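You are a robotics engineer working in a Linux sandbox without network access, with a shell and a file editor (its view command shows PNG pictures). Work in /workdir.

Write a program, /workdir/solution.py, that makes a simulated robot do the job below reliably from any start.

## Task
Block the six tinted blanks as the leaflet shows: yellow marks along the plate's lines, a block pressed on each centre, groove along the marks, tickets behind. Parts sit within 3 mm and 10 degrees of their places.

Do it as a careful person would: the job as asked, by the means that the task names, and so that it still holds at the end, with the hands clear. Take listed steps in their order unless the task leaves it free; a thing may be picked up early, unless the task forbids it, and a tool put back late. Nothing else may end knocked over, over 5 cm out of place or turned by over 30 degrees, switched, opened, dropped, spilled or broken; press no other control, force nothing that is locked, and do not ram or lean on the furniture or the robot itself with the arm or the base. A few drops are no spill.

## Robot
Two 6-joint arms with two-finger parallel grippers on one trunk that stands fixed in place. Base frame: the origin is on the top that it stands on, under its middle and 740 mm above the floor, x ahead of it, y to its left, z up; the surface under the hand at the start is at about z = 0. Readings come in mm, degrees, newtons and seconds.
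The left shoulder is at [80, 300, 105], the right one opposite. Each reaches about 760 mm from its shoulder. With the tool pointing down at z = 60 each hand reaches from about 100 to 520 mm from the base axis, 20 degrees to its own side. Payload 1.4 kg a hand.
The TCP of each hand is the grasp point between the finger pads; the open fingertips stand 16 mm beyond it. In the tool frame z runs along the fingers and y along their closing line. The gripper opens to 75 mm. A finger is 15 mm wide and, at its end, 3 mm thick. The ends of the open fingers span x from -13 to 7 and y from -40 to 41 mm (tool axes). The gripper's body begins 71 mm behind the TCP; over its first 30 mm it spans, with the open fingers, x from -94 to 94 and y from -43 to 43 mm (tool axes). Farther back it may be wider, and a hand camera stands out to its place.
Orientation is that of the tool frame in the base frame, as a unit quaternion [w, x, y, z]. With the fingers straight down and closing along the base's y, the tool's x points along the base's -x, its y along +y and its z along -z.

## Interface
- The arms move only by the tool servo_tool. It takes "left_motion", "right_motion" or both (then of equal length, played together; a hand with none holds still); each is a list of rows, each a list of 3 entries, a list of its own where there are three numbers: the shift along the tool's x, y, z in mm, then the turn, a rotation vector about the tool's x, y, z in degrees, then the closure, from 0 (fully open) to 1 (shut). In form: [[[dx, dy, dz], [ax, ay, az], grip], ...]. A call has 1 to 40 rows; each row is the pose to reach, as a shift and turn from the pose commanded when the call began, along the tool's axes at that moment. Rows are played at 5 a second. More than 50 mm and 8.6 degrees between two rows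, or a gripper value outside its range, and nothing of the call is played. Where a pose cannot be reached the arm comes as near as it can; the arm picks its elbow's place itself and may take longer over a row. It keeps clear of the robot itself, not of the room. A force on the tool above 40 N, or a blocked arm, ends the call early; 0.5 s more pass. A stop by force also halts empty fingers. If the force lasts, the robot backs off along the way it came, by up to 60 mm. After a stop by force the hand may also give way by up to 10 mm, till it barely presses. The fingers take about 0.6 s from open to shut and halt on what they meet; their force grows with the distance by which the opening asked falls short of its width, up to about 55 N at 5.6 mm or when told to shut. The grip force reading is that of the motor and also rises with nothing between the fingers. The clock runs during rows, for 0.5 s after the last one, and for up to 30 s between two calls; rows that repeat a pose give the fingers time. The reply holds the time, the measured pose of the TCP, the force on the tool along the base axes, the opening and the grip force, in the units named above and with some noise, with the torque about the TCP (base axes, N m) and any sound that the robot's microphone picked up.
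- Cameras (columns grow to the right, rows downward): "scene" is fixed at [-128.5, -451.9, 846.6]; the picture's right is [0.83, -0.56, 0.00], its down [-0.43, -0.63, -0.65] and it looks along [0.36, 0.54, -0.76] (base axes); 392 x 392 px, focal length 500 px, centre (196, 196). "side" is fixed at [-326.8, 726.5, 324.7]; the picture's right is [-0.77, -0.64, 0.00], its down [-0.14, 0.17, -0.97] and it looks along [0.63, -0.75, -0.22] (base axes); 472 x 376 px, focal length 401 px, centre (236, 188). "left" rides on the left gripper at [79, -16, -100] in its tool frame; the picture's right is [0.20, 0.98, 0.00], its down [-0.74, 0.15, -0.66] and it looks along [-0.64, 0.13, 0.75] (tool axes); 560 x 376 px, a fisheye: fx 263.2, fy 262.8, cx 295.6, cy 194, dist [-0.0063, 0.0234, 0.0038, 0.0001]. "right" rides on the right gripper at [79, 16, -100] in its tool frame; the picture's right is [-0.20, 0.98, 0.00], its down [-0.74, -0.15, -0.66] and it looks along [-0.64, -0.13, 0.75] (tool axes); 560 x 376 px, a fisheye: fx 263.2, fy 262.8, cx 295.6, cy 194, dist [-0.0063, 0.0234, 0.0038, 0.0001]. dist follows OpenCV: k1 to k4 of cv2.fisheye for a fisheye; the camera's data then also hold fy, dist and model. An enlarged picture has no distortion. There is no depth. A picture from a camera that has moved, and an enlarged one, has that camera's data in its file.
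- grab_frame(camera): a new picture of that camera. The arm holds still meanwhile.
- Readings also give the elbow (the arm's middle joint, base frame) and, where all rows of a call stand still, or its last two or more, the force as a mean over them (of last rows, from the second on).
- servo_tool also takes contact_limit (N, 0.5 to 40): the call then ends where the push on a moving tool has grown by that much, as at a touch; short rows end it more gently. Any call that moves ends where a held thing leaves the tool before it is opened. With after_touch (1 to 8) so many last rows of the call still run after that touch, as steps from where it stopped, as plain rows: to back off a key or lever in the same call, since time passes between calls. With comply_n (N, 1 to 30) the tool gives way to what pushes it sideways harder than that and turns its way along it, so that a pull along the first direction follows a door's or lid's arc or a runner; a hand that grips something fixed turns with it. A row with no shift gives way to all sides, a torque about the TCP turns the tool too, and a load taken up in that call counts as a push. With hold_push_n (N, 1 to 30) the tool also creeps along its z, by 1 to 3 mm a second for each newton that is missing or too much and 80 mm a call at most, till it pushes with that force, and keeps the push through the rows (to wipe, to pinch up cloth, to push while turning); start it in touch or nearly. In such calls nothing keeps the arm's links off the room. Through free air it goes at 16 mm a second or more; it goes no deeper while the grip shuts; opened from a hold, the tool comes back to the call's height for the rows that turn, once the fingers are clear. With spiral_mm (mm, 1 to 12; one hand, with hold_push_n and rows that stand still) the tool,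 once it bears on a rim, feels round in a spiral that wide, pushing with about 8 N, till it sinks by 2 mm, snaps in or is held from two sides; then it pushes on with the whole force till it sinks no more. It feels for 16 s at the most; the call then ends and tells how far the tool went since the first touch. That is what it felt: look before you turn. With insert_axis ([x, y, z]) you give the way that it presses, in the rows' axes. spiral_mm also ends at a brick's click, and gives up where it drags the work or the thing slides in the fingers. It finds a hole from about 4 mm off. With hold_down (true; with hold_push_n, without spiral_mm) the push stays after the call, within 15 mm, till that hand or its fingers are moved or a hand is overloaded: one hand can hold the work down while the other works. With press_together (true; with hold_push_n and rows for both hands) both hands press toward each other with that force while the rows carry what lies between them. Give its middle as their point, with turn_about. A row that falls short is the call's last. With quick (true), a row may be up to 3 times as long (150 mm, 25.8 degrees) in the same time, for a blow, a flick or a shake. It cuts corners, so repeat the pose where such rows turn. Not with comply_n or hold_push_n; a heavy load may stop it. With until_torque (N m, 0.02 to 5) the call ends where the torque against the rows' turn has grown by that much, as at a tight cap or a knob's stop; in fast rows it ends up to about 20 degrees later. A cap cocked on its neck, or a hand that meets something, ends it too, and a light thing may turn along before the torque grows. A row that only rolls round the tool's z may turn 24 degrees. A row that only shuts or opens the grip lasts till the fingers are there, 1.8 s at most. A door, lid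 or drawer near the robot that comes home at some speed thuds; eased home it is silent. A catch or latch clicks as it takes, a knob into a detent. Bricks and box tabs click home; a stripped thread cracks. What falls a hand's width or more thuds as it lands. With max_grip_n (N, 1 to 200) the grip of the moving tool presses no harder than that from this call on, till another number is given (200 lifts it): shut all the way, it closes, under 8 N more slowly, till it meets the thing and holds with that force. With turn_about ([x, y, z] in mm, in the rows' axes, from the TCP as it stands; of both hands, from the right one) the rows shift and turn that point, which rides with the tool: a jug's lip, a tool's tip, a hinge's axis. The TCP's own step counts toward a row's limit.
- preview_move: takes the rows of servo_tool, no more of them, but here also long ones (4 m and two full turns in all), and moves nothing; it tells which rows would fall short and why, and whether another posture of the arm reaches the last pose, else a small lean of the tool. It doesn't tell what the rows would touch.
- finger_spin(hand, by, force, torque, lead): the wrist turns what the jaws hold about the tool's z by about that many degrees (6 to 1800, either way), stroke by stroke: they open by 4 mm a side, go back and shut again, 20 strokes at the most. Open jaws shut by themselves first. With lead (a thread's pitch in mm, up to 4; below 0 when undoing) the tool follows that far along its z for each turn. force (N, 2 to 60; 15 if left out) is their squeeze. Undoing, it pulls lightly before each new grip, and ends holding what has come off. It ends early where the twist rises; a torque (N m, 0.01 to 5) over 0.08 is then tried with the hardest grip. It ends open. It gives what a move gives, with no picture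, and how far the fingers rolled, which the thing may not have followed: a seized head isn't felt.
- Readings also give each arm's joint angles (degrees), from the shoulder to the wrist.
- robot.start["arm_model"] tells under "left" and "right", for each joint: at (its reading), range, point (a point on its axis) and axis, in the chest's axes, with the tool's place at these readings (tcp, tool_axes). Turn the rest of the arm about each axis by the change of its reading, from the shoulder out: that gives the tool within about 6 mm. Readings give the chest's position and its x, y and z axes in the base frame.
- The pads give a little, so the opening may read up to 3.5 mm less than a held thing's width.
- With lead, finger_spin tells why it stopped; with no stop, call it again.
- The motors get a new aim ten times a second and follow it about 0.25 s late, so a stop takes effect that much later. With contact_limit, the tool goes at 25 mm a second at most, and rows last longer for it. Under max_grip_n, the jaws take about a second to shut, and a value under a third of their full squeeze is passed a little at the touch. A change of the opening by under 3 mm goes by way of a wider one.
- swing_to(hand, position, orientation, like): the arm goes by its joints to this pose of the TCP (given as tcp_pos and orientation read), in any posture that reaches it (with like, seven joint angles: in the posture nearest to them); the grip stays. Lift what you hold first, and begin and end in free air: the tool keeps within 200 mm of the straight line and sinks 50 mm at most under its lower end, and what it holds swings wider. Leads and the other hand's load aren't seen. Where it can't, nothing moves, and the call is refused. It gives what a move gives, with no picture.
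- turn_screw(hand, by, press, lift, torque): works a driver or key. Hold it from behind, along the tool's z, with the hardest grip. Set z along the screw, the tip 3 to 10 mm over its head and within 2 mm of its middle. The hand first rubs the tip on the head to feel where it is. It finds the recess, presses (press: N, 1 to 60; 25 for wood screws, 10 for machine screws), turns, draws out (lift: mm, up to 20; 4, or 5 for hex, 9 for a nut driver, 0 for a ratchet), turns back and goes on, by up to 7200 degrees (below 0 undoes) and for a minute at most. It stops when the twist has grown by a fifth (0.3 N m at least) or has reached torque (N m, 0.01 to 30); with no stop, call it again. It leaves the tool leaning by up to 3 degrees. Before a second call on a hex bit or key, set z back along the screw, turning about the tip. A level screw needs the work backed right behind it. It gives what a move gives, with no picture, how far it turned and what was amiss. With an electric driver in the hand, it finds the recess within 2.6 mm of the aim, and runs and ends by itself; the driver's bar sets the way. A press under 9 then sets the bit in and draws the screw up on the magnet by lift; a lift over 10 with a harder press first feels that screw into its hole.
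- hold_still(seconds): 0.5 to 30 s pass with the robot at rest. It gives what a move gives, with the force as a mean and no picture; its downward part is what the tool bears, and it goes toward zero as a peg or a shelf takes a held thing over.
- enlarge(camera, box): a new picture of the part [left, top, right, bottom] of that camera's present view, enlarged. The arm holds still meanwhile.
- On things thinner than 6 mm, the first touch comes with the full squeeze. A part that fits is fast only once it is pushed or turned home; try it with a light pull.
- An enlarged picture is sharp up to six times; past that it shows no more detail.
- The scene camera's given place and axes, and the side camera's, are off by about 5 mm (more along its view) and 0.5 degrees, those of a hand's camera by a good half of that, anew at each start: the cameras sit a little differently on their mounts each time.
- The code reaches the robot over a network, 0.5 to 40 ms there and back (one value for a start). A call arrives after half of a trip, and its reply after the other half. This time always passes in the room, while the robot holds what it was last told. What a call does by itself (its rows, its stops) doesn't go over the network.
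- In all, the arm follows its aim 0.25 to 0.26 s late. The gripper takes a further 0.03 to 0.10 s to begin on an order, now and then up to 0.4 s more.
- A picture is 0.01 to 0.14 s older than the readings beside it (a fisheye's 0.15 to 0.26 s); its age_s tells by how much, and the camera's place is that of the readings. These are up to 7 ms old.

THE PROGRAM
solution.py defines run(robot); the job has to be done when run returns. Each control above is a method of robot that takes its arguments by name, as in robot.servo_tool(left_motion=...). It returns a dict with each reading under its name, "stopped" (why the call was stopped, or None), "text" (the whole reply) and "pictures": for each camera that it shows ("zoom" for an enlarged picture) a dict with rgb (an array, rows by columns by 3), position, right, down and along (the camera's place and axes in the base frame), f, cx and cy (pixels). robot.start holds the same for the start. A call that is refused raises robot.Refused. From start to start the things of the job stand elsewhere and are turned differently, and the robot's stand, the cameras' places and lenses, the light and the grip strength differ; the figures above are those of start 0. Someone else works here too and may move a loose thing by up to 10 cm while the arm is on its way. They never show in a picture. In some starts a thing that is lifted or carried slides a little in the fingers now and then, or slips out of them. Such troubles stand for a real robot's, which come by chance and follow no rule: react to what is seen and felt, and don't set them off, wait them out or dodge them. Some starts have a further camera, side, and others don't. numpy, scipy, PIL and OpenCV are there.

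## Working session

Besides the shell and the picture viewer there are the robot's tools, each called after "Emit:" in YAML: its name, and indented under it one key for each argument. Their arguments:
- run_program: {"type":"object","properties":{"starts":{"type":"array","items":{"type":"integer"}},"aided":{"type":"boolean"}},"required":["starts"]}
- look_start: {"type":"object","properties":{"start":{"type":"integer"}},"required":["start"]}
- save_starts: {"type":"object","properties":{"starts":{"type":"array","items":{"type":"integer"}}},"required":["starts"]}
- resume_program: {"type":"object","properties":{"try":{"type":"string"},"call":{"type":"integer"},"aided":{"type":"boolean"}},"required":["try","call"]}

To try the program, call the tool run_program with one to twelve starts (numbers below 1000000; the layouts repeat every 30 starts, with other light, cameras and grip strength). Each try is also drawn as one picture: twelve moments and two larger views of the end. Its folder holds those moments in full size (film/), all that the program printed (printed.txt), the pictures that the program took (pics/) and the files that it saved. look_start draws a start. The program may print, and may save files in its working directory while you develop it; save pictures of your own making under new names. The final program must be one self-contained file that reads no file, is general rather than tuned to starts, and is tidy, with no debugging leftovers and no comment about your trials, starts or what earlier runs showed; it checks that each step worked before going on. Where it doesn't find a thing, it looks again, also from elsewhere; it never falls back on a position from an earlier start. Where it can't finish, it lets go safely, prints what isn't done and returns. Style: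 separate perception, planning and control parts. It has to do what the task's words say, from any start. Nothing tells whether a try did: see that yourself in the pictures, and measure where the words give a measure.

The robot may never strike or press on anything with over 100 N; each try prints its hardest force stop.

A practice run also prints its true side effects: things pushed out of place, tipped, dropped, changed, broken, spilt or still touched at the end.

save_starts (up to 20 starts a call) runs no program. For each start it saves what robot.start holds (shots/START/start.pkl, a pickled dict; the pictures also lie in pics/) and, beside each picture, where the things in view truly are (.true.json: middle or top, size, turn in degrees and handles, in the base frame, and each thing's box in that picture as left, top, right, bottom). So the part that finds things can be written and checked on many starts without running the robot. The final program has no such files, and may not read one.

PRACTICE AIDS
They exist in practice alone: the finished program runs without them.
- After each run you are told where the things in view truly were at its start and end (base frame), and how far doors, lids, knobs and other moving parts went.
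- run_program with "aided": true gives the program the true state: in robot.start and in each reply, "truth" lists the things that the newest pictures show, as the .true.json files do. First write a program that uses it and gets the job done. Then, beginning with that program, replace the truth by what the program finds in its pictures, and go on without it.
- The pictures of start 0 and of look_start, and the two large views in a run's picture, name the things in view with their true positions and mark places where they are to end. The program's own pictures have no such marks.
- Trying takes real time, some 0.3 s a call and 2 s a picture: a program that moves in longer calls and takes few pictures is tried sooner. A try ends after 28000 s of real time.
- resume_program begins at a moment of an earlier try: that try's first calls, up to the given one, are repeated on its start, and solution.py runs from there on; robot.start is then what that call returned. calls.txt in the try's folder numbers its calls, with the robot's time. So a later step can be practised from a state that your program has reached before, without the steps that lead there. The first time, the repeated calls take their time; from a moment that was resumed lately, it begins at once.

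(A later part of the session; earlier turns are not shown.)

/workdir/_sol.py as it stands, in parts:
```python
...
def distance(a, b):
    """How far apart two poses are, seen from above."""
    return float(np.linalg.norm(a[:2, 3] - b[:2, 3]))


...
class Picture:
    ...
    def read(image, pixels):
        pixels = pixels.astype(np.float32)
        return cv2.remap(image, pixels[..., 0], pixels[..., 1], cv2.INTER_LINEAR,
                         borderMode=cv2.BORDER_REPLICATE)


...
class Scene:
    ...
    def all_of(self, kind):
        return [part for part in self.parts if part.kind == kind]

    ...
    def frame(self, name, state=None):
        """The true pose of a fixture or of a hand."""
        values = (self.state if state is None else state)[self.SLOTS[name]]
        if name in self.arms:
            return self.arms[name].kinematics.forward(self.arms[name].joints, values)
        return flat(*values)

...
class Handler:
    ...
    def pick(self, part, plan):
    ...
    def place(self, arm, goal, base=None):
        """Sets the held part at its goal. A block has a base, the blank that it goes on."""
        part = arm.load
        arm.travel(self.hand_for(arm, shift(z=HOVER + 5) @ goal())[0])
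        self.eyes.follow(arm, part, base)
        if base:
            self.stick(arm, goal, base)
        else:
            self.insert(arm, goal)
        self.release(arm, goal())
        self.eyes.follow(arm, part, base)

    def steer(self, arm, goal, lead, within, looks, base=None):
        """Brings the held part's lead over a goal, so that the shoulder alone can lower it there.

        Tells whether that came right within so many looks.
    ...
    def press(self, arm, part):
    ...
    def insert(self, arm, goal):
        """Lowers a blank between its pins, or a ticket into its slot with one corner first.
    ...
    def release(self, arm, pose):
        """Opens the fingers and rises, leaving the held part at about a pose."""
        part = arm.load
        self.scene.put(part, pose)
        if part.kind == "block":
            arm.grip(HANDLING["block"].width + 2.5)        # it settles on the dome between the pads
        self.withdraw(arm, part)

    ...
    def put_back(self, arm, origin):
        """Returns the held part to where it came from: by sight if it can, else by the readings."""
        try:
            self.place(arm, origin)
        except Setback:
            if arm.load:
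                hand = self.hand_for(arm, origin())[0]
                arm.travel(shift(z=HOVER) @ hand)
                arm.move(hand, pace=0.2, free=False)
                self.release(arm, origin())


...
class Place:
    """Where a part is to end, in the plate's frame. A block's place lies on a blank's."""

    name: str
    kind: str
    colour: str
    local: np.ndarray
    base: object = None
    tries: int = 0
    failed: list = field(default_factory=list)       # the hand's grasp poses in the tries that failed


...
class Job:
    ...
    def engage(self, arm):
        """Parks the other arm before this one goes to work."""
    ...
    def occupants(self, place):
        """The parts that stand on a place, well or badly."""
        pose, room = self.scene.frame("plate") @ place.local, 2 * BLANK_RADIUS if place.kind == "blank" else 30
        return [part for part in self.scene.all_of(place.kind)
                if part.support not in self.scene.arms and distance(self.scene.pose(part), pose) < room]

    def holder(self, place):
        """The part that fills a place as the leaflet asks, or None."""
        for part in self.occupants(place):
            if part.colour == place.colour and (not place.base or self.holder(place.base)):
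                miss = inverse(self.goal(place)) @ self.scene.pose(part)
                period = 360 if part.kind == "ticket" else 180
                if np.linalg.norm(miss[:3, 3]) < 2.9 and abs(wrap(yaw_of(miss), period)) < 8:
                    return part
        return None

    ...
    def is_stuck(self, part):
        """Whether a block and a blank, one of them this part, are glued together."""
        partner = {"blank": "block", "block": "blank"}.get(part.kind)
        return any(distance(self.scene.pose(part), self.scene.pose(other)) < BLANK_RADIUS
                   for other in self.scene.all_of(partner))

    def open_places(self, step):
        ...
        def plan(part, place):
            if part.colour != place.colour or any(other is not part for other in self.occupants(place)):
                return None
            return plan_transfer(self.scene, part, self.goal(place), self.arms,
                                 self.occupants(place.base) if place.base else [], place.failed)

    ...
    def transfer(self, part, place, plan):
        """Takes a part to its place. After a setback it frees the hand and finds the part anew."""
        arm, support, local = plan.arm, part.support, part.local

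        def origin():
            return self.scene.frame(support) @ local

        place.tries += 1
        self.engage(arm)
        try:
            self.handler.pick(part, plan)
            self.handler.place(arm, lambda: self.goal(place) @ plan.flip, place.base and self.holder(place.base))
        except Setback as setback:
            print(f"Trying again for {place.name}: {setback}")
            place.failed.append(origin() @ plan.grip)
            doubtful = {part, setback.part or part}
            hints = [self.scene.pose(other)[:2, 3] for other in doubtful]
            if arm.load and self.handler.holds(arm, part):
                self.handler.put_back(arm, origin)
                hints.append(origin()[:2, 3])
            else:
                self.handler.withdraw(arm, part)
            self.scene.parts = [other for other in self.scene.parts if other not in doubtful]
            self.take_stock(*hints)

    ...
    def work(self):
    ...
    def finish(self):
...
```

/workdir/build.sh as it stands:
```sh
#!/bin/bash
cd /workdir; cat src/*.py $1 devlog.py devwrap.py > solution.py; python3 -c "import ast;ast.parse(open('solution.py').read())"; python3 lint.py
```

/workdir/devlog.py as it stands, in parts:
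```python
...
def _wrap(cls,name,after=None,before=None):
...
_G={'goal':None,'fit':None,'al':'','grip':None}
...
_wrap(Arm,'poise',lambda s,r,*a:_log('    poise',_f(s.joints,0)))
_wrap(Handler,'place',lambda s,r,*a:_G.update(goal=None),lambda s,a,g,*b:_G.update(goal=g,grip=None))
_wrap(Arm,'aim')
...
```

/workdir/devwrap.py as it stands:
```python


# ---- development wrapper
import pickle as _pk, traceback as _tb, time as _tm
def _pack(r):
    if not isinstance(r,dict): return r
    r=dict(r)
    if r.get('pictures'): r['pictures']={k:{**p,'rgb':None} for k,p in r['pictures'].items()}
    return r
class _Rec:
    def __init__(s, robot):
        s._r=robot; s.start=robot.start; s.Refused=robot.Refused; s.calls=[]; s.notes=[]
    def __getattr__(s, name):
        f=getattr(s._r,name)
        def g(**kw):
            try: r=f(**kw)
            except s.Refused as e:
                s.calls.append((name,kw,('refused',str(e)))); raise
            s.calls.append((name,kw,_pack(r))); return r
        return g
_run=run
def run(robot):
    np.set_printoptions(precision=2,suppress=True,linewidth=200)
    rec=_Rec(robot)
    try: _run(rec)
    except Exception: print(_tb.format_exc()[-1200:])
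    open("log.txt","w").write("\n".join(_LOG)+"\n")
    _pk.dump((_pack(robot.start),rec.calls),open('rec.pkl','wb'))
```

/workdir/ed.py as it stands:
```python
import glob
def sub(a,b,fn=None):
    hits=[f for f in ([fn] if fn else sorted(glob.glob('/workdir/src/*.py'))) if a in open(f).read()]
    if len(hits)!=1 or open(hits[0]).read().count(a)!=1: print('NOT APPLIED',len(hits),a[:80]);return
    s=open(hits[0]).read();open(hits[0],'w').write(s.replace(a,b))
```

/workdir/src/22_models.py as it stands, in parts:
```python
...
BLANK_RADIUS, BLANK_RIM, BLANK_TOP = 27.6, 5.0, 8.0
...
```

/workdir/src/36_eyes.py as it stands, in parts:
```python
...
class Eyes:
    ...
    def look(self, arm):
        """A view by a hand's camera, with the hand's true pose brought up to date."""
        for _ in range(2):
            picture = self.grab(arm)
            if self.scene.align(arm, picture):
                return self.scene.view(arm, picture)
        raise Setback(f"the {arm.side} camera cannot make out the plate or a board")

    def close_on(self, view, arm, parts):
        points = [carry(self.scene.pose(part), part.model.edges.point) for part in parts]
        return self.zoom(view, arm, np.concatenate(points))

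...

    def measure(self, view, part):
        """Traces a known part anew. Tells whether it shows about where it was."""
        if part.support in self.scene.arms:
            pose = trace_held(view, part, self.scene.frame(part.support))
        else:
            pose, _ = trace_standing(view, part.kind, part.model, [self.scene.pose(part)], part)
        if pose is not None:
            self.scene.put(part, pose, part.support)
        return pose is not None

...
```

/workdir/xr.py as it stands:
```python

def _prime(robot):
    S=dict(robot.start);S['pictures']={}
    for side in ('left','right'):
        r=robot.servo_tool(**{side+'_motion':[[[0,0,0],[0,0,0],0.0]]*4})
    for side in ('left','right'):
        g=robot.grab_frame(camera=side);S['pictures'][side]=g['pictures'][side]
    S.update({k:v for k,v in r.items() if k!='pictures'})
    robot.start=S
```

```bash
cd /workdir && python3 - <<'E'
from ed import sub
sub('''    tries: int = 0
''','''    pressed: bool = False    # whether a block has been pressed on here
    tries: int = 0
''')
sub('''        for part in self.occupants(place):
            if part.colour == place.colour and (not place.base or self.holder(place.base)):
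''','''        if place.base and not (place.pressed and self.holder(place.base)):
            return None
        for part in self.occupants(place):
            if part.colour == place.colour:
''')
sub('''        """Whether a block and a blank, one of them this part, are glued together."""
        partner = {"blank": "block", "block": "blank"}.get(part.kind)
        return any(distance(self.scene.pose(part), self.scene.pose(other)) < BLANK_RADIUS
                   for other in self.scene.all_of(partner))
''','''        """Whether a blank has a block on it, or a block has been pressed on. One that fell is loose."""
        pose, plate = self.scene.pose(part), self.scene.frame("plate")
        if part.kind == "blank":
            return any(distance(pose, self.scene.pose(block)) < BLANK_RADIUS for block in self.scene.all_of("block"))
        return any(place.pressed and distance(pose, plate @ place.local) < 12
                   for place in itertools.chain(*self.steps))
''')
sub('''        arm, support, local = plan.arm, part.support, part.local

        def origin():
            return self.scene.frame(support) @ local

        place.tries += 1
        self.engage(arm)
        try:
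            self.handler.pick(part, plan)
            self.handler.place(arm, lambda: self.goal(place) @ plan.flip, place.base and self.holder(place.base))
        except''','''        arm, support, local = plan.arm, part.support, part.local
        base = place.base and self.holder(place.base)
        on_base = base and part in self.occupants(place)

        def origin():
            return self.scene.frame(support) @ local

        def goal():
            return self.goal(place) @ plan.flip

        place.tries, place.pressed = place.tries + 1, False
        self.engage(arm)
        try:
            self.handler.pick(part, plan)
            if on_base and not self.eyes.still_there(arm, base):      # the pad holds: the blank came along
                self.handler.place(arm, origin)
                self.handler.press(arm, part)
            else:
                self.handler.place(arm, goal, base)
            place.pressed = bool(base)
            self.handler.leave(arm, goal, base)
        except''')
sub('''        """Sets the held part at its goal. A block has a base, the blank that it goes on."""''',
'''        """Brings the held part home to its goal. A block has a base, the blank that it goes on."""''')
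sub('''            self.insert(arm, goal)
        self.release(arm, goal())
''','''            self.insert(arm, goal)

    def leave(self, arm, goal, base=None):
        """Lets go of a part at its goal, and sees that it stays."""
        part = arm.load
        self.release(arm, goal())
''')
sub('''            self.place(arm, origin)
        except Setback:''','''            self.place(arm, origin)
            self.leave(arm, origin)
        except Setback:''')
sub('''    def measure(self, view, part):''','''    def still_there(self, arm, part):
        return self.measure(self.close_on(self.look(arm), arm, [part]), part)

    def measure(self, view, part):''')
s=open('devlog.py').read()
s=s.replace("_wrap(Handler,'place',lambda s,r,*a:_G.update(goal=None),","_wrap(Handler,'leave',lambda s,r,*a:_G.update(goal=None))\n_wrap(Handler,'place',None,")
open('devlog.py','w').write(s)
E
cat > x8.py <<'E'

_real=run
def run(robot):
    _prime(robot);job=Job(robot)
    for p in job.steps[1][:2]+job.steps[2][1:2]: p.pressed=True
    job.work();job.finish()
E
./build.sh "xr.py x8.py"; cut -c1-100 runs/035_start219/log.txt | head -50
```

```text
unused globals [] unused methods []
cal left True [-0.9 1.5 -0.9 -0.1 -0.1 -0.2] 0.99
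anchor #9 plate True al 0.65 [357 182 -9] [351.5 174.7 -7.5]
anchor #11 left board True al 0.70 [291 377 -6] [297.1 380.8 0.8]
  id #13 blank [177 534 0] NO 0.00
  id #14 blank [314 264 22] grey -0.01 0.95
  id #15 blank [388 264 22] grey -0.03 0.96
  id #16 block [312 264 30] red 0.00 0.94
  id #17 block [391 261 30] blue 0.00 0.92
  id #18 ticket [328 446 8] green -0.48 0.99
  id #19 ticket [398 447 8] grey -0.03 1.00
  id #20 ticket [433 448 8] brown 0.30 1.00
cal right True [0.1 1.6 2.9 -0.2 -0.0 -0.3] 0.92
anchor #24 right board True al 0.70 [251 -32 -3] [272.3 -33.5 -3.2]
  id #26 blank [306 -208 0] NO 0.10
  id #27 blank [335 105 10] NO 0.51
  id #28 blank [384 -211 0] NO 0.11
  id #29 blank [399 95 22] green -0.31 0.92
STOCK #29 ['blank', 'block'] []
  id #32 blank [310 105 22] green -0.39 0.95
  id #33 blank [310 182 22] brown 0.33 0.89
  id #34 blank [390 179 22] brown 0.32 0.96
  id #35 block [306 105 30] red 0.00 0.96
  id #36 block [306 178 30] red 0.00 0.99
  id #37 block [385 102 27] blue 0.00 0.90
  id #38 block [385 177 30] blue 0.00 0.92
  id #39 ticket [455 259 10] NO 0.32
  id #40 ticket [448 100 10] NO 0.29
PICK #42 blue block left lean 0 cost 0.0 [397 260 30] sag [-0.1 -0.3 0.4 -0.5 -0.3 -0.5] fr [0.3 0.7
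   #45 al 0.87 block 0.85 hand[-3.2 -0.1 23.0 -0.6 0.0 -4.4]
   #49 al 0.77 block 0.84 hand[-1.2 -0.9 0.2 -0.1 0.1 -0.8]
   #53 al 0.86 block 0.81 w13.6 held[-1.0 -0.1 11.4]
   #55 al 0.88 blank 0.95
```

Emit:
resume_program:
  try: "032_start219"
  call: 390

```text
start 219: the program ran to its end; ended at 776 s after 351 calls; force stops 0; side effects: none; picture: runs/036_start219/film.png
truly, at the start (base frame, mm): tinted blank middle [208.0, 379.0, 24.0], turned -53.0 degrees; edging block middle [191.0, 456.0, 16.0], turned -88.0 degrees; tinted blank middle [349.0, -35.0, 24.0], turned -143.0 degrees; edging block middle [160.0, -103.0, 16.0], turned -93.0 degrees; job ticket middle [393.0, 450.0, 33.0], turned -88.0 degrees; tinted blank middle [179.0, -27.0, 24.0], turned -13.0 degrees; edging block middle [236.0, 457.0, 16.0], turned -88.0 degrees; tinted blank middle [293.0, 382.0, 24.0], turned -113.0 degrees; edging block middle [205.0, -105.0, 16.0], turned -93.0 degrees; job ticket middle [428.0, 451.0, 33.0], turned -88.0 degrees; tinted blank middle [378.0, 384.0, 24.0], turned -28.0 degrees; edging block middle [281.0, 459.0, 16.0], turned -88.0 degrees; tinted blank middle [264.0, -31.0, 24.0], turned -73.0 degrees; edging block middle [245.0, -93.0, 16.0], turned -103.0 degrees; job ticket middle [323.0, 448.0, 33.0], turned -88.0 degrees; left frame hinge middle [366.0, -316.0, 42.0], turned to 0.0 degrees (shut 0.0, open 80.0)
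truly, at the end (base frame, mm): tinted blank middle [312.0, 265.0, 26.0], turned -90.0 degrees; edging block middle [312.0, 265.0, 36.0], turned -90.0 degrees; tinted blank middle [392.0, 265.0, 26.0], turned -90.0 degrees; edging block middle [391.0, 265.0, 36.0], turned -90.0 degrees; job ticket middle [453.0, 264.0, 35.0], turned -90.0 degrees; tinted blank middle [392.0, 185.0, 26.0], turned 90.0 degrees; edging block middle [311.0, 185.0, 36.0], turned -91.0 degrees; tinted blank middle [312.0, 185.0, 26.0], turned -91.0 degrees; edging block middle [393.0, 185.0, 36.0], turned -90.0 degrees; job ticket middle [451.0, 185.0, 35.0], turned -90.0 degrees; tinted blank middle [312.0, 104.0, 26.0], turned -91.0 degrees; edging block middle [310.0, 104.0, 36.0], turned -91.0 degrees; tinted blank middle [392.0, 104.0, 26.0], turned -90.0 degrees; edging block middle [392.0, 104.0, 36.0], turned -90.0 degrees; job ticket middle [453.0, 105.0, 35.0], turned -90.0 degrees; right frame hinge middle [366.0, -454.0, 42.0], turned to 0.0 degrees (shut 0.0, open 80.0)
truly, parts that move: left frame hinge turns from 0 (shut) to 80 (open) degrees: 0 at the start, 0 to 0 on the way, 0 at the end; right frame hinge turns from 0 (shut) to 80 (open) degrees: 0 at the start, 0 to 0 on the way, 0 at the end
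Looking again for the back green blank
```

```bash
cd /workdir && cat build.sh && wc -l src/*.py && ls runs | tail -8 && cat runs/036_start219/log.txt | head -120
```

```text
#!/bin/bash
cd /workdir; cat src/*.py $1 devlog.py devwrap.py > solution.py; python3 -c "import ast;ast.parse(open('solution.py').read())"; python3 lint.py
  223 src/10_geometry.py
   85 src/20_edges.py
  156 src/22_models.py
  200 src/30_trace.py
  251 src/32_scene.py
  139 src/34_spot.py
  200 src/36_eyes.py
  160 src/40_plan.py
  191 src/50_control.py
  168 src/60_handle.py
  265 src/70_job.py
 2038 total
032_start225
032_start227
032_start228
032_start230
033_start219
034_start219
035_start219
036_start219
cal left True [-0.9 1.5 -1.0 -0.1 -0.1 -0.2] 1.00
anchor #9 plate True al 0.65 [357 182 -9] [351.2 174.3 -7.5]
anchor #11 left board True al 0.70 [291 374 -6] [297.1 380.6 0.7]
  id #13 blank [177 534 0] NO 0.00
  id #14 blank [314 263 22] grey -0.02 0.95
  id #15 blank [388 263 22] grey -0.03 0.96
  id #16 block [312 264 30] red 0.00 0.93
  id #17 block [391 261 30] blue 0.00 0.93
  id #18 ticket [328 446 8] green -0.47 0.99
  id #19 ticket [398 447 8] grey -0.03 0.99
  id #20 ticket [433 447 8] brown 0.29 0.99
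cal right True [0.1 1.6 2.9 -0.2 -0.0 -0.2] 0.93
anchor #24 right board True al 0.71 [251 -32 -3] [273.1 -32.3 -3.6]
  id #26 blank [307 -207 0] NO 0.09
  id #27 blank [325 93 22] NO 0.46
  id #28 blank [335 106 10] NO 0.53
  id #29 blank [384 -210 0] NO 0.24
  id #30 blank [400 96 22] green -0.33 0.89
STOCK #30 ['blank', 'block'] []
  id #33 blank [311 105 22] green -0.38 0.96
  id #34 blank [311 182 22] brown 0.33 0.89
  id #35 blank [388 178 22] brown 0.40 0.94
  id #36 block [307 105 30] red 0.00 0.98
  id #37 block [307 179 30] red 0.00 0.97
  id #38 block [387 103 27] blue 0.00 0.87
  id #39 block [386 178 30] blue 0.00 0.92
  id #40 ticket [456 262 10] NO 0.33
  id #41 ticket [450 102 10] NO 0.28
!! REVIEW #41 ['the back green blank']
STOCK #41 ['blank', 'block', 'ticket'] []
  id #44 blank [389 103 22] green -0.37 0.93
  id #45 blank [629 70 0] NO 0.00
  id #46 blank [629 139 0] NO 0.00
  id #47 block [622 75 0] NO 0.00
  id #48 block [622 76 0] NO 0.00
  id #49 block [625 126 0] NO 0.00
  id #50 block [389 103 30] blue 0.00 0.98
  id #51 block [394 254 30] blue 0.00 0.98
  id #52 ticket [456 264 10] NO 0.31
  id #53 ticket [454 184 10] NO 0.27
  id #54 ticket [452 104 10] NO 0.27
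  id #59 blank [429 446 8] NO 0.31
  id #60 ticket [400 450 8] grey -0.04 0.98
  id #61 ticket [435 451 8] brown 0.31 0.98
  id #62 ticket [456 264 10] NO 0.23
  id #65 blank [290 -218 0] NO 0.00
  id #68 block [313 110 30] red 0.00 0.98
  id #71 blank [176 540 0] NO 0.00
  id #72 ticket [330 451 8] green -0.46 0.99
PICK #72 red block left lean 0 cost 0.0 [314 108 30] sag [0.1 -0.5 0.6 -0.6 -0.4 -0.3] fr [0.3 0.6 0.5 0.6 0.4 0.3]
   #76 al 0.77 block 0.98 hand[-1.8 1.7 25.1 0.4 -0.6 -3.2]
   #79 al 0.83 block 0.96 hand[-0.5 -1.6 1.3 0.2 -0.6 -0.2]
   #83 al 0.88 block 1.00 w13.7 held[1.4 0.2 13.2]
   #85 al 0.89 blank 0.99
   #88 al 0.89 block 1.00 miss[-0.9 0.5 29.8 0.1 0.7 0.1] F[-3 2 -2]
    poise [46 12 105 63 88 -98]
   #91 al 0.87 block 1.00 miss[-2.6 -0.9 12.4 -1.2 1.8 0.3] F[3 -2 1]
    nudge 8x [-0.7 0.6 -0.1] -> [0.3 1.3 -0.1]
   #101 al 0.86 block 1.00 miss[-2.3 -0.9 11.8 -0.5 1.8 0.2] F[1 -2 1]
    nudge 8x [0.5 1.3 -0.2] -> [-0.0 1.6 -0.2]
   #111 al 0.86 block 1.00 miss[-3.6 0.1 11.7 0.0 1.9 0.4] F[0 0 0]
    nudge 8x [-0.1 2.0 -0.2] -> [-0.4 1.2 -0.2]
   #121 al 0.88 block 1.00 miss[-3.0 -0.3 11.9 0.1 1.6 0.1] F[1 -2 0]
    nudge 6x [-0.2 1.5 -0.2] -> [0.1 0.3 -0.2]
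   #129 al 0.85 block 1.00 miss[-2.2 -1.3 12.1 0.2 1.4 0.1] F[0 -0 0]
  #131 push 24 [-0.9 0.2 21.6]
   #137 al 0.82 block 0.95 d[-1.7 1.4 0.1 -2.3 2.8 -0.1] AT[-1.7 1.4 -0.1]
PICK #137 blue block left lean 0 cost 0.0 [394 106 30] sag [0.1 -0.5 0.5 -0.6 -0.4 -0.3] fr [0.3 0.7 0.5 0.6 0.4 0.3]
   #142 al 0.93 block 0.85 hand[-0.3 0.7 26.0 -0.5 0.7 0.8]
   #145 al 0.97 block 0.85 hand[-0.6 1.4 -0.3 -0.1 0.3 -0.7]
   #149 al 0.97 block 0.79 w13.6 held[1.2 -0.2 11.0]
   #151 al 0.97 blank 0.95
   #154 al 0.98 block 0.77 miss[-0.2 0.4 32.7 -0.9 0.6 -0.6] F[-3 1 -0]
    poise [25 22 92 66 90 109]
   #157 al 0.98 block 0.79 miss[-0.8 -1.8 11.7 -1.7 1.1 -0.3] F[2 -0 1]
  #159 push 24 [0.0 -0.1 22.0]
   #165 al 0.94 block 0.86 AT[-0.6 0.2 1.3]
PICK #165 blue block left lean 0 cost 0.0 [399 264 30] sag [0.1 -0.6 0.6 -0.6 -0.2 -0.2] fr [0.3 0.6 0.5 0.6 0.5 0.4]
   #168 al 0.85 block 0.94 hand[-1.6 -2.3 25.8 0.1 0.4 3.3]
   #172 al 0.83 block 0.85 hand[-0.2 -0.5 1.8 0.1 0.2 0.1]
   #176 al 0.90 block 0.80 w13.6 held[-0.7 -0.1 12.3]
   #178 al 0.90 blank 0.96
   #181 al 0.90 block 0.79 miss[-0.3 0.4 30.4 -0.8 0.4 -0.3] F[-5 0 -2]
    poise [1 15 102 64 92 83]
   #184 al 0.85 block 0.78 miss[-1.8 -0.6 12.3 -2.0 0.6 -0.5] F[2 1 1]
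    nudge 3x [-1.4 1.1 0.2] -> [-0.0 -0.2 0.2]
   #189 al 0.88 block 0.78 miss[0.9 -2.0 11.9 -2.4 0.3 -0.5] F[1 0 -1]
  #191 push 24 [0.5 0.4 21.2]
   #197 al 0.85 block 0.86 AT[0.2 0.5 1.3]
PICK #197 grey ticket left lean 0 cost 0.0 [400 452 8] sag [0.1 -0.6 0.3 -0.6 -0.2 -0.3] fr [0.3 0.6 0.5 0.6 0.5 0.4]
   #200 al 0.73 ticket 0.91 hand[-0.4 0.2 27.9 0.2 -0.5 0.2]
   #203 al 0.77 ticket 0.72 hand[-0.8 -0.3 1.6 0.0 -0.4 0.2]
   #207 al 0.72 ticket 0.81 d[4.0 0.9 -0.6 1.4 -4.5 0.8] w0.3 held[-2.0 0.0 7.7]
   #210 al 0.86 ticket 1.00 d[1.1 0.1 3.4 -0.2 0.7 -0.1] miss[-0.0 -1.7 32.9 -0.1 0.1 0.2] F[6 1 2]
    poise [2 27 82 71 94 84]
   #213 al 0.85 ticket 0.95 d[1.8 0.2 2.8 -0.1 -0.5 0.2] miss[3.4 1.4 21.4 1.2 1.9 -0.1] F[4 -0 1]
    nudge 6x [0.2 2.6 0.0] -> [-0.0 0.1 -0.0]
   #221 al 0.87 ticket 0.98 d[0.1 0.4 2.9 -0.1 1.2 -0.1] miss[-0.4 2.6 24.5 1.7 3.3 -0.1] F[-4 -0 -2]
   #224 al 0.86 ticket 1.00 d[1.7 0.3 1.9 0.2 -0.8 0.2] miss[0.1 -0.4 9.7 -0.4 2.9 -0.2] F[-2 -1 1]
   #227 al 0.86 ticket 0.94 d[1.4 0.3 2.0 0.2 -0.4 0.2] miss[0.4 0.4 -0.2 0.1 -0.2 0.0] F[2 0 1]
   #231 al 0.86 ticket 1.00 AT[-0.0 0.0 0.0]
PICK #231 brown ticket left lean 0 cost 0.0 [435 453 8] sag [0.1 -0.5 0.1 -0.4 -0.1 -0.2] fr [0.3 0.7 0.6 0.6 0.5 0.4]
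   #234 al 0.70 ticket 0.88 hand[-0.7 -0.6 27.5 0.1 -0.6 0.0]
   #237 al 0.70 ticket 0.72 hand[-0.5 0.9 2.4 0.3 -0.1 -0.1]
   #241 al 0.72 ticket 0.92 w0.4 held[-0.3 -0.3 9.1]
   #244 al 0.88 ticket 1.00 d[0.9 0.2 3.4 -0.2 1.1 -0.1] miss[1.4 -1.7 31.1 -1.0 0.4 1.1] F[1 0 1]
    poise [13 29 77 73 93 95]
   #247 al 0.86 ticket 0.94 d[1.6 0.2 2.6 -0.1 -0.5 0.2] miss[3.6 1.5 20.9 0.9 1.4 0.2] F[6 -0 1]
    nudge 9x [0.8 2.4 -0.1] -> [0.2 0.3 -0.1]
   #258 al 0.87 ticket 0.96 d[0.2 0.3 3.4 -0.2 1.2 -0.1] miss[1.3 1.8 24.5 1.2 2.5 -0.1] F[-0 -0 1]
    nudge 4x [0.2 0.6 0.1] -> [-0.3 -0.2 0.1]
   #264 al 0.88 ticket 0.96 d[0.7 0.4 2.9 -0.1 0.5 -0.0] miss[-0.7 1.9 24.1 1.1 3.1 -0.0] F[-3 1 -2]
    nudge 8x [-0.1 -1.0 0.0] -> [0.9 -0.6 0.2]
   #274 al 0.87 ticket 0.95 d[0.9 0.4 3.1 -0.2 0.5 -0.1] miss[-0.2 3.0 25.7 1.4 3.1 -0.3] F[0 0 0]
   #277 al 0.86 ticket 1.00 d[1.7 0.4 1.7 0.1 -0.9 0.2] miss[-0.4 -0.2 8.9 -1.0 3.1 -0.3] F[-2 0 0]
   #280 al 0.89 ticket 0.96 d[1.2 0.4 1.7 0.1 -0.3 0.2] miss[0.6 0.5 0.6 0.2 -0.3 0.0] F[3 -1 2]
   #284 al 0.88 ticket 0.96 AT[0.0 -0.0 -0.0]
PICK #284 green ticket left lean 0 cost 0.0 [329 451 8] sag [0.1 -0.5 0.2 -0.5 0.1 -0.4] fr [0.3 0.7 0.7 0.7 0.5 0.4]
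   #287 al 0.69 ticket 1.00 hand[-0.7 1.1 26.5 -0.0 -0.6 -0.1]
   #290 al 0.67 ticket 1.00 hand[-1.8 0.6 0.5 -0.4 -0.2 -0.1]
```

```bash
cd /workdir && cat src/70_job.py
```

```text
# ======================================================================================
# The job
# ======================================================================================

@dataclass(eq=False)
class Place:
    """Where a part is to end, in the plate's frame. A block's place lies on a blank's."""

    name: str
    kind: str
    colour: str
    local: np.ndarray
    base: object = None
    pressed: bool = False    # whether a block has been pressed on here
    tries: int = 0
    failed: list = field(default_factory=list)       # the hand's grasp poses in the tries that failed


def leaflet_steps():
    """The places, in the leaflet's order: blanks, red blocks, blue blocks, tickets."""
    blanks, blocks = [], []
    for (colour, x), row in zip(ROWS.items(), ("front", "back")):
        seats = [Place(f"the {row} {tint} blank", "blank", tint, flat(x, y, 90, PLATE_SEAT_TOP))
                 for tint, y in COLUMNS.items()]
        blanks += seats
        blocks.append([Place(f"the block on {seat.name}", "block", colour, shift(z=BLANK_TOP) @ seat.local, seat)
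                       for seat in seats])
    tickets = [Place(f"the {tint} ticket", "ticket", tint, flat(SLOT_X, y, -90, PLATE_TOP))
               for tint, y in COLUMNS.items()]
    return [blanks, *blocks, tickets]


class Job:
    TRIES, ROUNDS = 7, 3     # for each place, and for the whole job
    ANGLES = ((0, 0), 0), ((90, 0), 0), ((-80, 0), 0), ((0, 120), 30), ((0, -120), -30)     # to look from
    SWEEP = list(itertools.product((250, 430), range(-300, 501, 200)))

    def __init__(self, robot):
        self.scene = Scene()
        self.left, self.right = self.arms = [Arm(robot, side, self.scene) for side in ("left", "right")]
        self.eyes = Eyes(robot, self.scene)
        self.handler = Handler(self.scene, self.eyes)
        self.steps = leaflet_steps()
        self.active, self.rough, self.angles = None, {}, list(self.ANGLES)

    # ---- looking round

    def middle(self, name):
        """The middle (x, y) of a fixture, as well as it is known."""
        frame = self.scene.frame(name) if name in self.scene.fixtures else flat(*self.rough[name])
        return carry(frame, FIXTURES[name].middle)[:2]

    def engage(self, arm):
        """Parks the other arm before this one goes to work."""
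        if arm is not self.active:
            if arm is self.left:
                self.right.travel(parking(self.right, self.middle("right board")[1] - 45))
            else:
                self.left.travel(parking(self.left, self.middle("plate")[1] + 80))
            self.active = arm

    def overlook(self, point, away, swing=0, first=None):
        """Brings a hand's camera over a point and gives its arm, or None if neither gets there."""
        for arm in sorted(self.arms, key=lambda arm: arm is not (first or self.active)):
            pose = viewpoint(arm, np.r_[point[:2], PLATE_TOP], away, swing)
            if pose is not None:
                self.engage(arm)
                arm.travel(pose)
                return arm
        return None

    def find_fixtures(self):
        """Spots the plate and the boards from afar, then makes sure of each from close by."""
        self.rough = spot_fixtures(self.eyes.fixed_view("scene"))
        for name, first in (("plate", self.left), ("left board", self.left), ("right board", self.right)):
            middles = [self.middle(name)]
            if name != "plate":
                middles.append(carry(self.scene.frame("plate"), (*BESIDE[name], 0))[:2])
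            for point in [middle + offset for offset, _ in self.angles for middle in middles] + self.SWEEP:
                arm = self.overlook(point, 330, first=first)
                if arm and self.eyes.find_fixture(arm, name, point):
                    break
            else:
                raise Setback(f"the {name} cannot be found")
            if name != "plate":
                self.eyes.discover(self.eyes.look(arm), arm, self.middle(name), 170)

    def take_stock(self, *hints):
        """Looks from one place after another, first near the hints, until every part is known."""
        middles = [self.middle(name) for name in self.scene.fixtures]
        views = [(centre + offset, swing) for group in (hints, middles)
                 for offset, swing in self.angles for centre in group]
        for point, swing in views:
            if not self.scene.missing():
                return
            arm = self.overlook(point, 260, swing)
            if arm:
                self.eyes.discover(self.eyes.look(arm), arm, point, 170)

    def inspect(self):
        """Looks over the plate once more, and forgets the parts that do not show where they were."""
        for y in COLUMNS.values():
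            point = carry(self.scene.frame("plate"), (30, y, 0))
            arm = next(filter(None, (self.overlook(point, away) for away in (200, 260, 330))), None)
            if arm:
                view = self.eyes.look(arm)
                for part in [part for part in self.scene.parts
                             if part.support == "plate" and abs(part.local[1, 3] - y) < 40]:
                    if not self.eyes.measure(self.eyes.close_on(view, arm, [part]), part):
                        self.scene.parts.remove(part)
        self.take_stock(self.middle("plate"))

    # ---- what is where

    def occupants(self, place):
        """The parts that stand on a place, well or badly."""
        pose, room = self.scene.frame("plate") @ place.local, 2 * BLANK_RADIUS if place.kind == "blank" else 30
        return [part for part in self.scene.all_of(place.kind)
                if part.support not in self.scene.arms and distance(self.scene.pose(part), pose) < room]

    def holder(self, place):
        """The part that fills a place as the leaflet asks, or None."""
        if place.base and not (place.pressed and self.holder(place.base)):
            return None
        for part in self.occupants(place):
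            if part.colour == place.colour:
                miss = inverse(self.goal(place)) @ self.scene.pose(part)
                period = 360 if part.kind == "ticket" else 180
                if np.linalg.norm(miss[:3, 3]) < 2.9 and abs(wrap(yaw_of(miss), period)) < 8:
                    return part
        return None

    def goal(self, place):
        """The pose for a place's part. A block goes on its blank's centre, erring toward the seat's."""
        pose = self.scene.frame("plate") @ place.local
        if not place.base:
            return pose
        centre = self.scene.pose(self.occupants(place.base)[0]) @ shift(z=BLANK_TOP)
        return shift(*0.25 * (pose - centre)[:2, 3]) @ centre

    def is_stuck(self, part):
        """Whether a blank has a block on it, or a block has been pressed on. One that fell is loose."""
        pose, plate = self.scene.pose(part), self.scene.frame("plate")
        if part.kind == "blank":
            return any(distance(pose, self.scene.pose(block)) < BLANK_RADIUS for block in self.scene.all_of("block"))
        return any(place.pressed and distance(pose, plate @ place.local) < 12
                   for place in itertools.chain(*self.steps))

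    def open_places(self, step):
        """The places of a step that are still to be filled, and can be."""
        return [place for place in step if not self.holder(place) and place.tries < self.TRIES
                and (not place.base or self.holder(place.base))]

    def placed_parts(self):
        return [self.holder(place) for step in self.steps for place in step]

    # ---- doing it

    def next_move(self, places):
        """The part, place and plan to go on with, for some places of one step; or None."""
        def plan(part, place):
            if part.colour != place.colour or any(other is not part for other in self.occupants(place)):
                return None
            return plan_transfer(self.scene, part, self.goal(place), self.arms,
                                 self.occupants(place.base) if place.base else [], place.failed)

        placed = self.placed_parts()
        parts = [part for part in self.scene.all_of(places[0].kind)
                 if part not in placed and not self.is_stuck(part)]
        plans = [[plan(part, place) for place in places] for part in parts]
        costs = np.array([[plan.cost ** 2 if plan else 1e6 for plan in row] for row in plans])
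        moves = [(parts[i], places[j], plans[i][j])
                 for i, j in zip(*linear_sum_assignment(costs.reshape(len(parts), len(places)))) if plans[i][j]]
        return min(moves, key=lambda move: move[2].cost + 5 * (move[2].arm is not self.active), default=None)

    def transfer(self, part, place, plan):
        """Takes a part to its place. After a setback it frees the hand and finds the part anew."""
        arm, support, local = plan.arm, part.support, part.local
        base = place.base and self.holder(place.base)
        on_base = base and part in self.occupants(place)

        def origin():
            return self.scene.frame(support) @ local

        def goal():
            return self.goal(place) @ plan.flip

        place.tries, place.pressed = place.tries + 1, False
        self.engage(arm)
        try:
            self.handler.pick(part, plan)
            if on_base and not self.eyes.still_there(arm, base):      # the pad holds: the blank came along
                self.handler.place(arm, origin)
                self.handler.press(arm, part)
            else:
                self.handler.place(arm, goal, base)
            place.pressed = bool(base)
            self.handler.leave(arm, goal, base)
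        except Setback as setback:
            print(f"Trying again for {place.name}: {setback}")
            place.failed.append(origin() @ plan.grip)
            doubtful = {part, setback.part or part}
            hints = [self.scene.pose(other)[:2, 3] for other in doubtful]
            if arm.load and self.handler.holds(arm, part):
                self.handler.put_back(arm, origin)
                hints.append(origin()[:2, 3])
            else:
                self.handler.withdraw(arm, part)
            self.scene.parts = [other for other in self.scene.parts if other not in doubtful]
            self.take_stock(*hints)

    def review(self, places):
        """No way to fill these places is seen, so all parts that are not in place are sought anew."""
        print(f"Looking again for {places[0].name}")
        for place in places:
            place.tries += 2
        placed = self.placed_parts()
        self.scene.parts = [part for part in self.scene.parts if part in placed]
        self.angles.append(self.angles.pop(0))
        self.take_stock()

    def work(self):
        for _ in range(self.ROUNDS):
            try:
                self.find_fixtures()
                self.take_stock()
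                while places := next(filter(None, map(self.open_places, self.steps)), None):
                    if move := self.next_move(places):
                        self.transfer(*move)
                    else:
                        self.review(places)
                self.inspect()
                if not any(map(self.open_places, self.steps)):
                    return
            except Setback as setback:
                print(f"Starting over: {setback}")
                self.let_go()

    def let_go(self):
        """Lowers whatever is still held onto what lies under it, and leaves it there."""
        arm = self.active
        if arm and arm.load:
            part, pose = arm.load, self.scene.pose(arm.load)
            drop = max(0.0, pose[2, 3] - self.scene.floors(pose[None, :2, 3])[0])
            self.scene.parts.remove(part)
            with suppress(Setback):
                arm.move(shift(z=-drop) @ arm.pose, pace=0.2, free=False)
            with suppress(Setback):
                self.handler.withdraw(arm, part)

    def finish(self):
        if self.active:
            with suppress(Setback):
                self.active.travel(parking(self.active, -1000 * self.active.sign))
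        for place in itertools.chain(*self.steps):
            if not self.holder(place):
                print(f"Not done: {place.name}")


def run(robot):
    job = Job(robot)
    job.work()
    job.finish()
```

```bash
cd /workdir && cat src/60_handle.py
```

```text
class Handler:
    """Picks up and sets down parts, steering each step by the hand's camera.

    A goal is a function that gives a part's pose to be, as the estimate now has it.
    """

    PRESS = 24.0             # newtons on a block

    def __init__(self, scene, eyes):
        self.scene, self.eyes = scene, eyes

    def pick(self, part, plan):
        arm, how = plan.arm, HANDLING[part.kind]
        point = carry(inverse(plan.grip), (0, 0, how.contact))

        def grasp(height=0.0):
            return shift(z=height) @ self.scene.pose(part) @ plan.grip

        arm.set_opening(how.opening)
        arm.travel(grasp(HOVER))
        self.eyes.follow(arm, part)
        if distance(arm.pose, grasp()) > 2.5:
            arm.move(grasp(HOVER - 4), pace=0.5)
        arm.move(grasp(1), pace=0.4, free=False)
        for _ in range(4):
            self.eyes.follow(arm, part)
            miss = carry(arm.pose, point) - carry(grasp(), point)
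            if max(np.linalg.norm(miss[:2]), abs(miss[2])) < how.slack:
                break
            arm.nudge(grasp(), point, 0.9)
            arm.level(grasp(), point)
        if np.linalg.norm(miss) > 5:
            raise Setback(f"the fingers do not get round the {part}")
        arm.grip(0, max_grip_n=how.squeeze)
        if not self.holds(arm, part):
            raise Setback(f"the fingers missed the {part}")
        self.scene.put(part, self.scene.pose(part), arm.side)
        part.local = between_pads(part.local, part.kind, how.contact)
        arm.move(shift(z=HOVER) @ arm.pose, pace=0.4)
        self.eyes.follow(arm, part)

    @staticmethod
    def holds(arm, part):
        return not arm.slipped and -4.5 < arm.opening - HANDLING[part.kind].width < 1.5

    @staticmethod
    def hand_for(arm, pose, lead=(0, 0, 0)):
        """The hand's pose with its load at a pose, and where in the hand the load's lead lies."""
        return pose @ inverse(arm.load.local), carry(arm.load.local, lead)

    def miss(self, part, pose, lead=(0, 0, 0)):
        """How far a part's lead is from where it would be with the part at a pose."""
        return carry(self.scene.pose(part), lead) - carry(pose, lead)

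    def place(self, arm, goal, base=None):
        """Brings the held part home to its goal. A block has a base, the blank that it goes on."""
        part = arm.load
        arm.travel(self.hand_for(arm, shift(z=HOVER + 5) @ goal())[0])
        self.eyes.follow(arm, part, base)
        if base:
            self.stick(arm, goal, base)
        else:
            self.insert(arm, goal)

    def leave(self, arm, goal, base=None):
        """Lets go of a part at its goal, and sees that it stays."""
        part = arm.load
        self.release(arm, goal())
        self.eyes.follow(arm, part, base)

    def steer(self, arm, goal, lead, within, looks, base=None):
        """Brings the held part's lead over a goal, so that the shoulder alone can lower it there.

        Tells whether that came right within so many looks.
        """
        part, height = arm.load, 13.0 if base else 10.0
        for look in range(looks):
            target = self.hand_for(arm, goal(), lead)
            if look == 0 or np.abs(arm.misaim(*target)).max() > 6:
                arm.poise(*target, height)
            else:
                arm.nudge(*target, 0.7 * within, height)
            self.eyes.follow(arm, part, base)
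            if np.abs(arm.misaim(*self.hand_for(arm, goal(), lead))).max() < within * (1 + look / 6):
                return True
        return False

    def stick(self, arm, goal, base):
        """Presses a block onto its blank. The pad takes at the first touch, so it aims well."""
        part = arm.load
        if not any(self.steer(arm, goal, (0, 0, 0), 0.55, 7, base) for _ in range(3)):
            raise Setback(f"the {part} could not be steered over its blank")
        try:
            arm.swing(*self.hand_for(arm, shift(z=-3) @ goal()))
            self.press(arm, part)
        except Setback:
            self.release(arm, goal())        # lifting it now would lift the blank as well
            raise

    def press(self, arm, part):
        force = self.PRESS
        for _ in range(4):
            arm.push(force, part.local[:3, 3], seconds=2)
            felt = arm.force[2]
            if felt > self.PRESS - 4:
                break
            force += min(5, self.PRESS - felt)
        arm.push(0, part.local[:3, 3])
        if felt < self.PRESS / 2:
            raise Setback(f"the {part} met nothing to be pressed on")

    def insert(self, arm, goal):
        """Lowers a blank between its pins, or a ticket into its slot with one corner first.

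        Where it comes down on a rim, it is lifted and tried again, a little to one side.
        """
        part = arm.load
        if part.kind == "ticket":
            near = np.sign(part.local[0, 0])
            lead, tilt, depth, within = near * TICKET_HALF * X, near * 3.0, SLOT_DEPTH, 0.5
        else:
            lead, tilt, depth, within = np.zeros(3), 0.0, PIN_TOP - PLATE_SEAT_TOP - 2, 0.7
        for aside in 2 * [(0, 0), (0, 0), (0, 0.6), (0, -0.6), (0.7, 0), (-0.7, 0)]:
            entry = shift(*aside, depth) @ shift(*lead) @ turn(Y, tilt) @ shift(*-lead)
            self.steer(arm, lambda: goal() @ entry, lead, within, 4)
            arm.swing(*self.hand_for(arm, shift(z=-6.5) @ goal() @ entry, lead))
            self.eyes.follow(arm, part)
            miss = self.miss(part, goal() @ entry, lead)
            if miss[2] < -1.5 and np.linalg.norm(miss[:2]) < 4 and self.sink(arm, goal):
                return
        raise Setback(f"the {part} does not go into its place")

    def sink(self, arm, goal):
        """Lets a part that has entered its place go all the way down. Tells whether it did."""
        for beyond in (1, 3, 6):
            if self.miss(arm.load, goal())[2] < 1.5:
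                break
            arm.move(self.hand_for(arm, shift(z=-beyond) @ goal())[0], pace=0.15, free=False)
            self.eyes.follow(arm, arm.load)
        miss = self.miss(arm.load, goal())
        return miss[2] < 2.7 and np.linalg.norm(miss[:2]) < 4

    def release(self, arm, pose):
        """Opens the fingers and rises, leaving the held part at about a pose."""
        part = arm.load
        self.scene.put(part, pose)
        if part.kind == "block":
            arm.grip(HANDLING["block"].width + 2.5)        # it settles on the dome between the pads
        self.withdraw(arm, part)

    @staticmethod
    def withdraw(arm, part):
        arm.grip(HANDLING[part.kind].opening)
        arm.move(shift(z=HOVER) @ arm.pose, pace=0.5)

    def put_back(self, arm, origin):
        """Returns the held part to where it came from: by sight if it can, else by the readings."""
        try:
            self.place(arm, origin)
            self.leave(arm, origin)
        except Setback:
            if arm.load:
                hand = self.hand_for(arm, origin())[0]
                arm.travel(shift(z=HOVER) @ hand)
                arm.move(hand, pace=0.2, free=False)
                self.release(arm, origin())
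```

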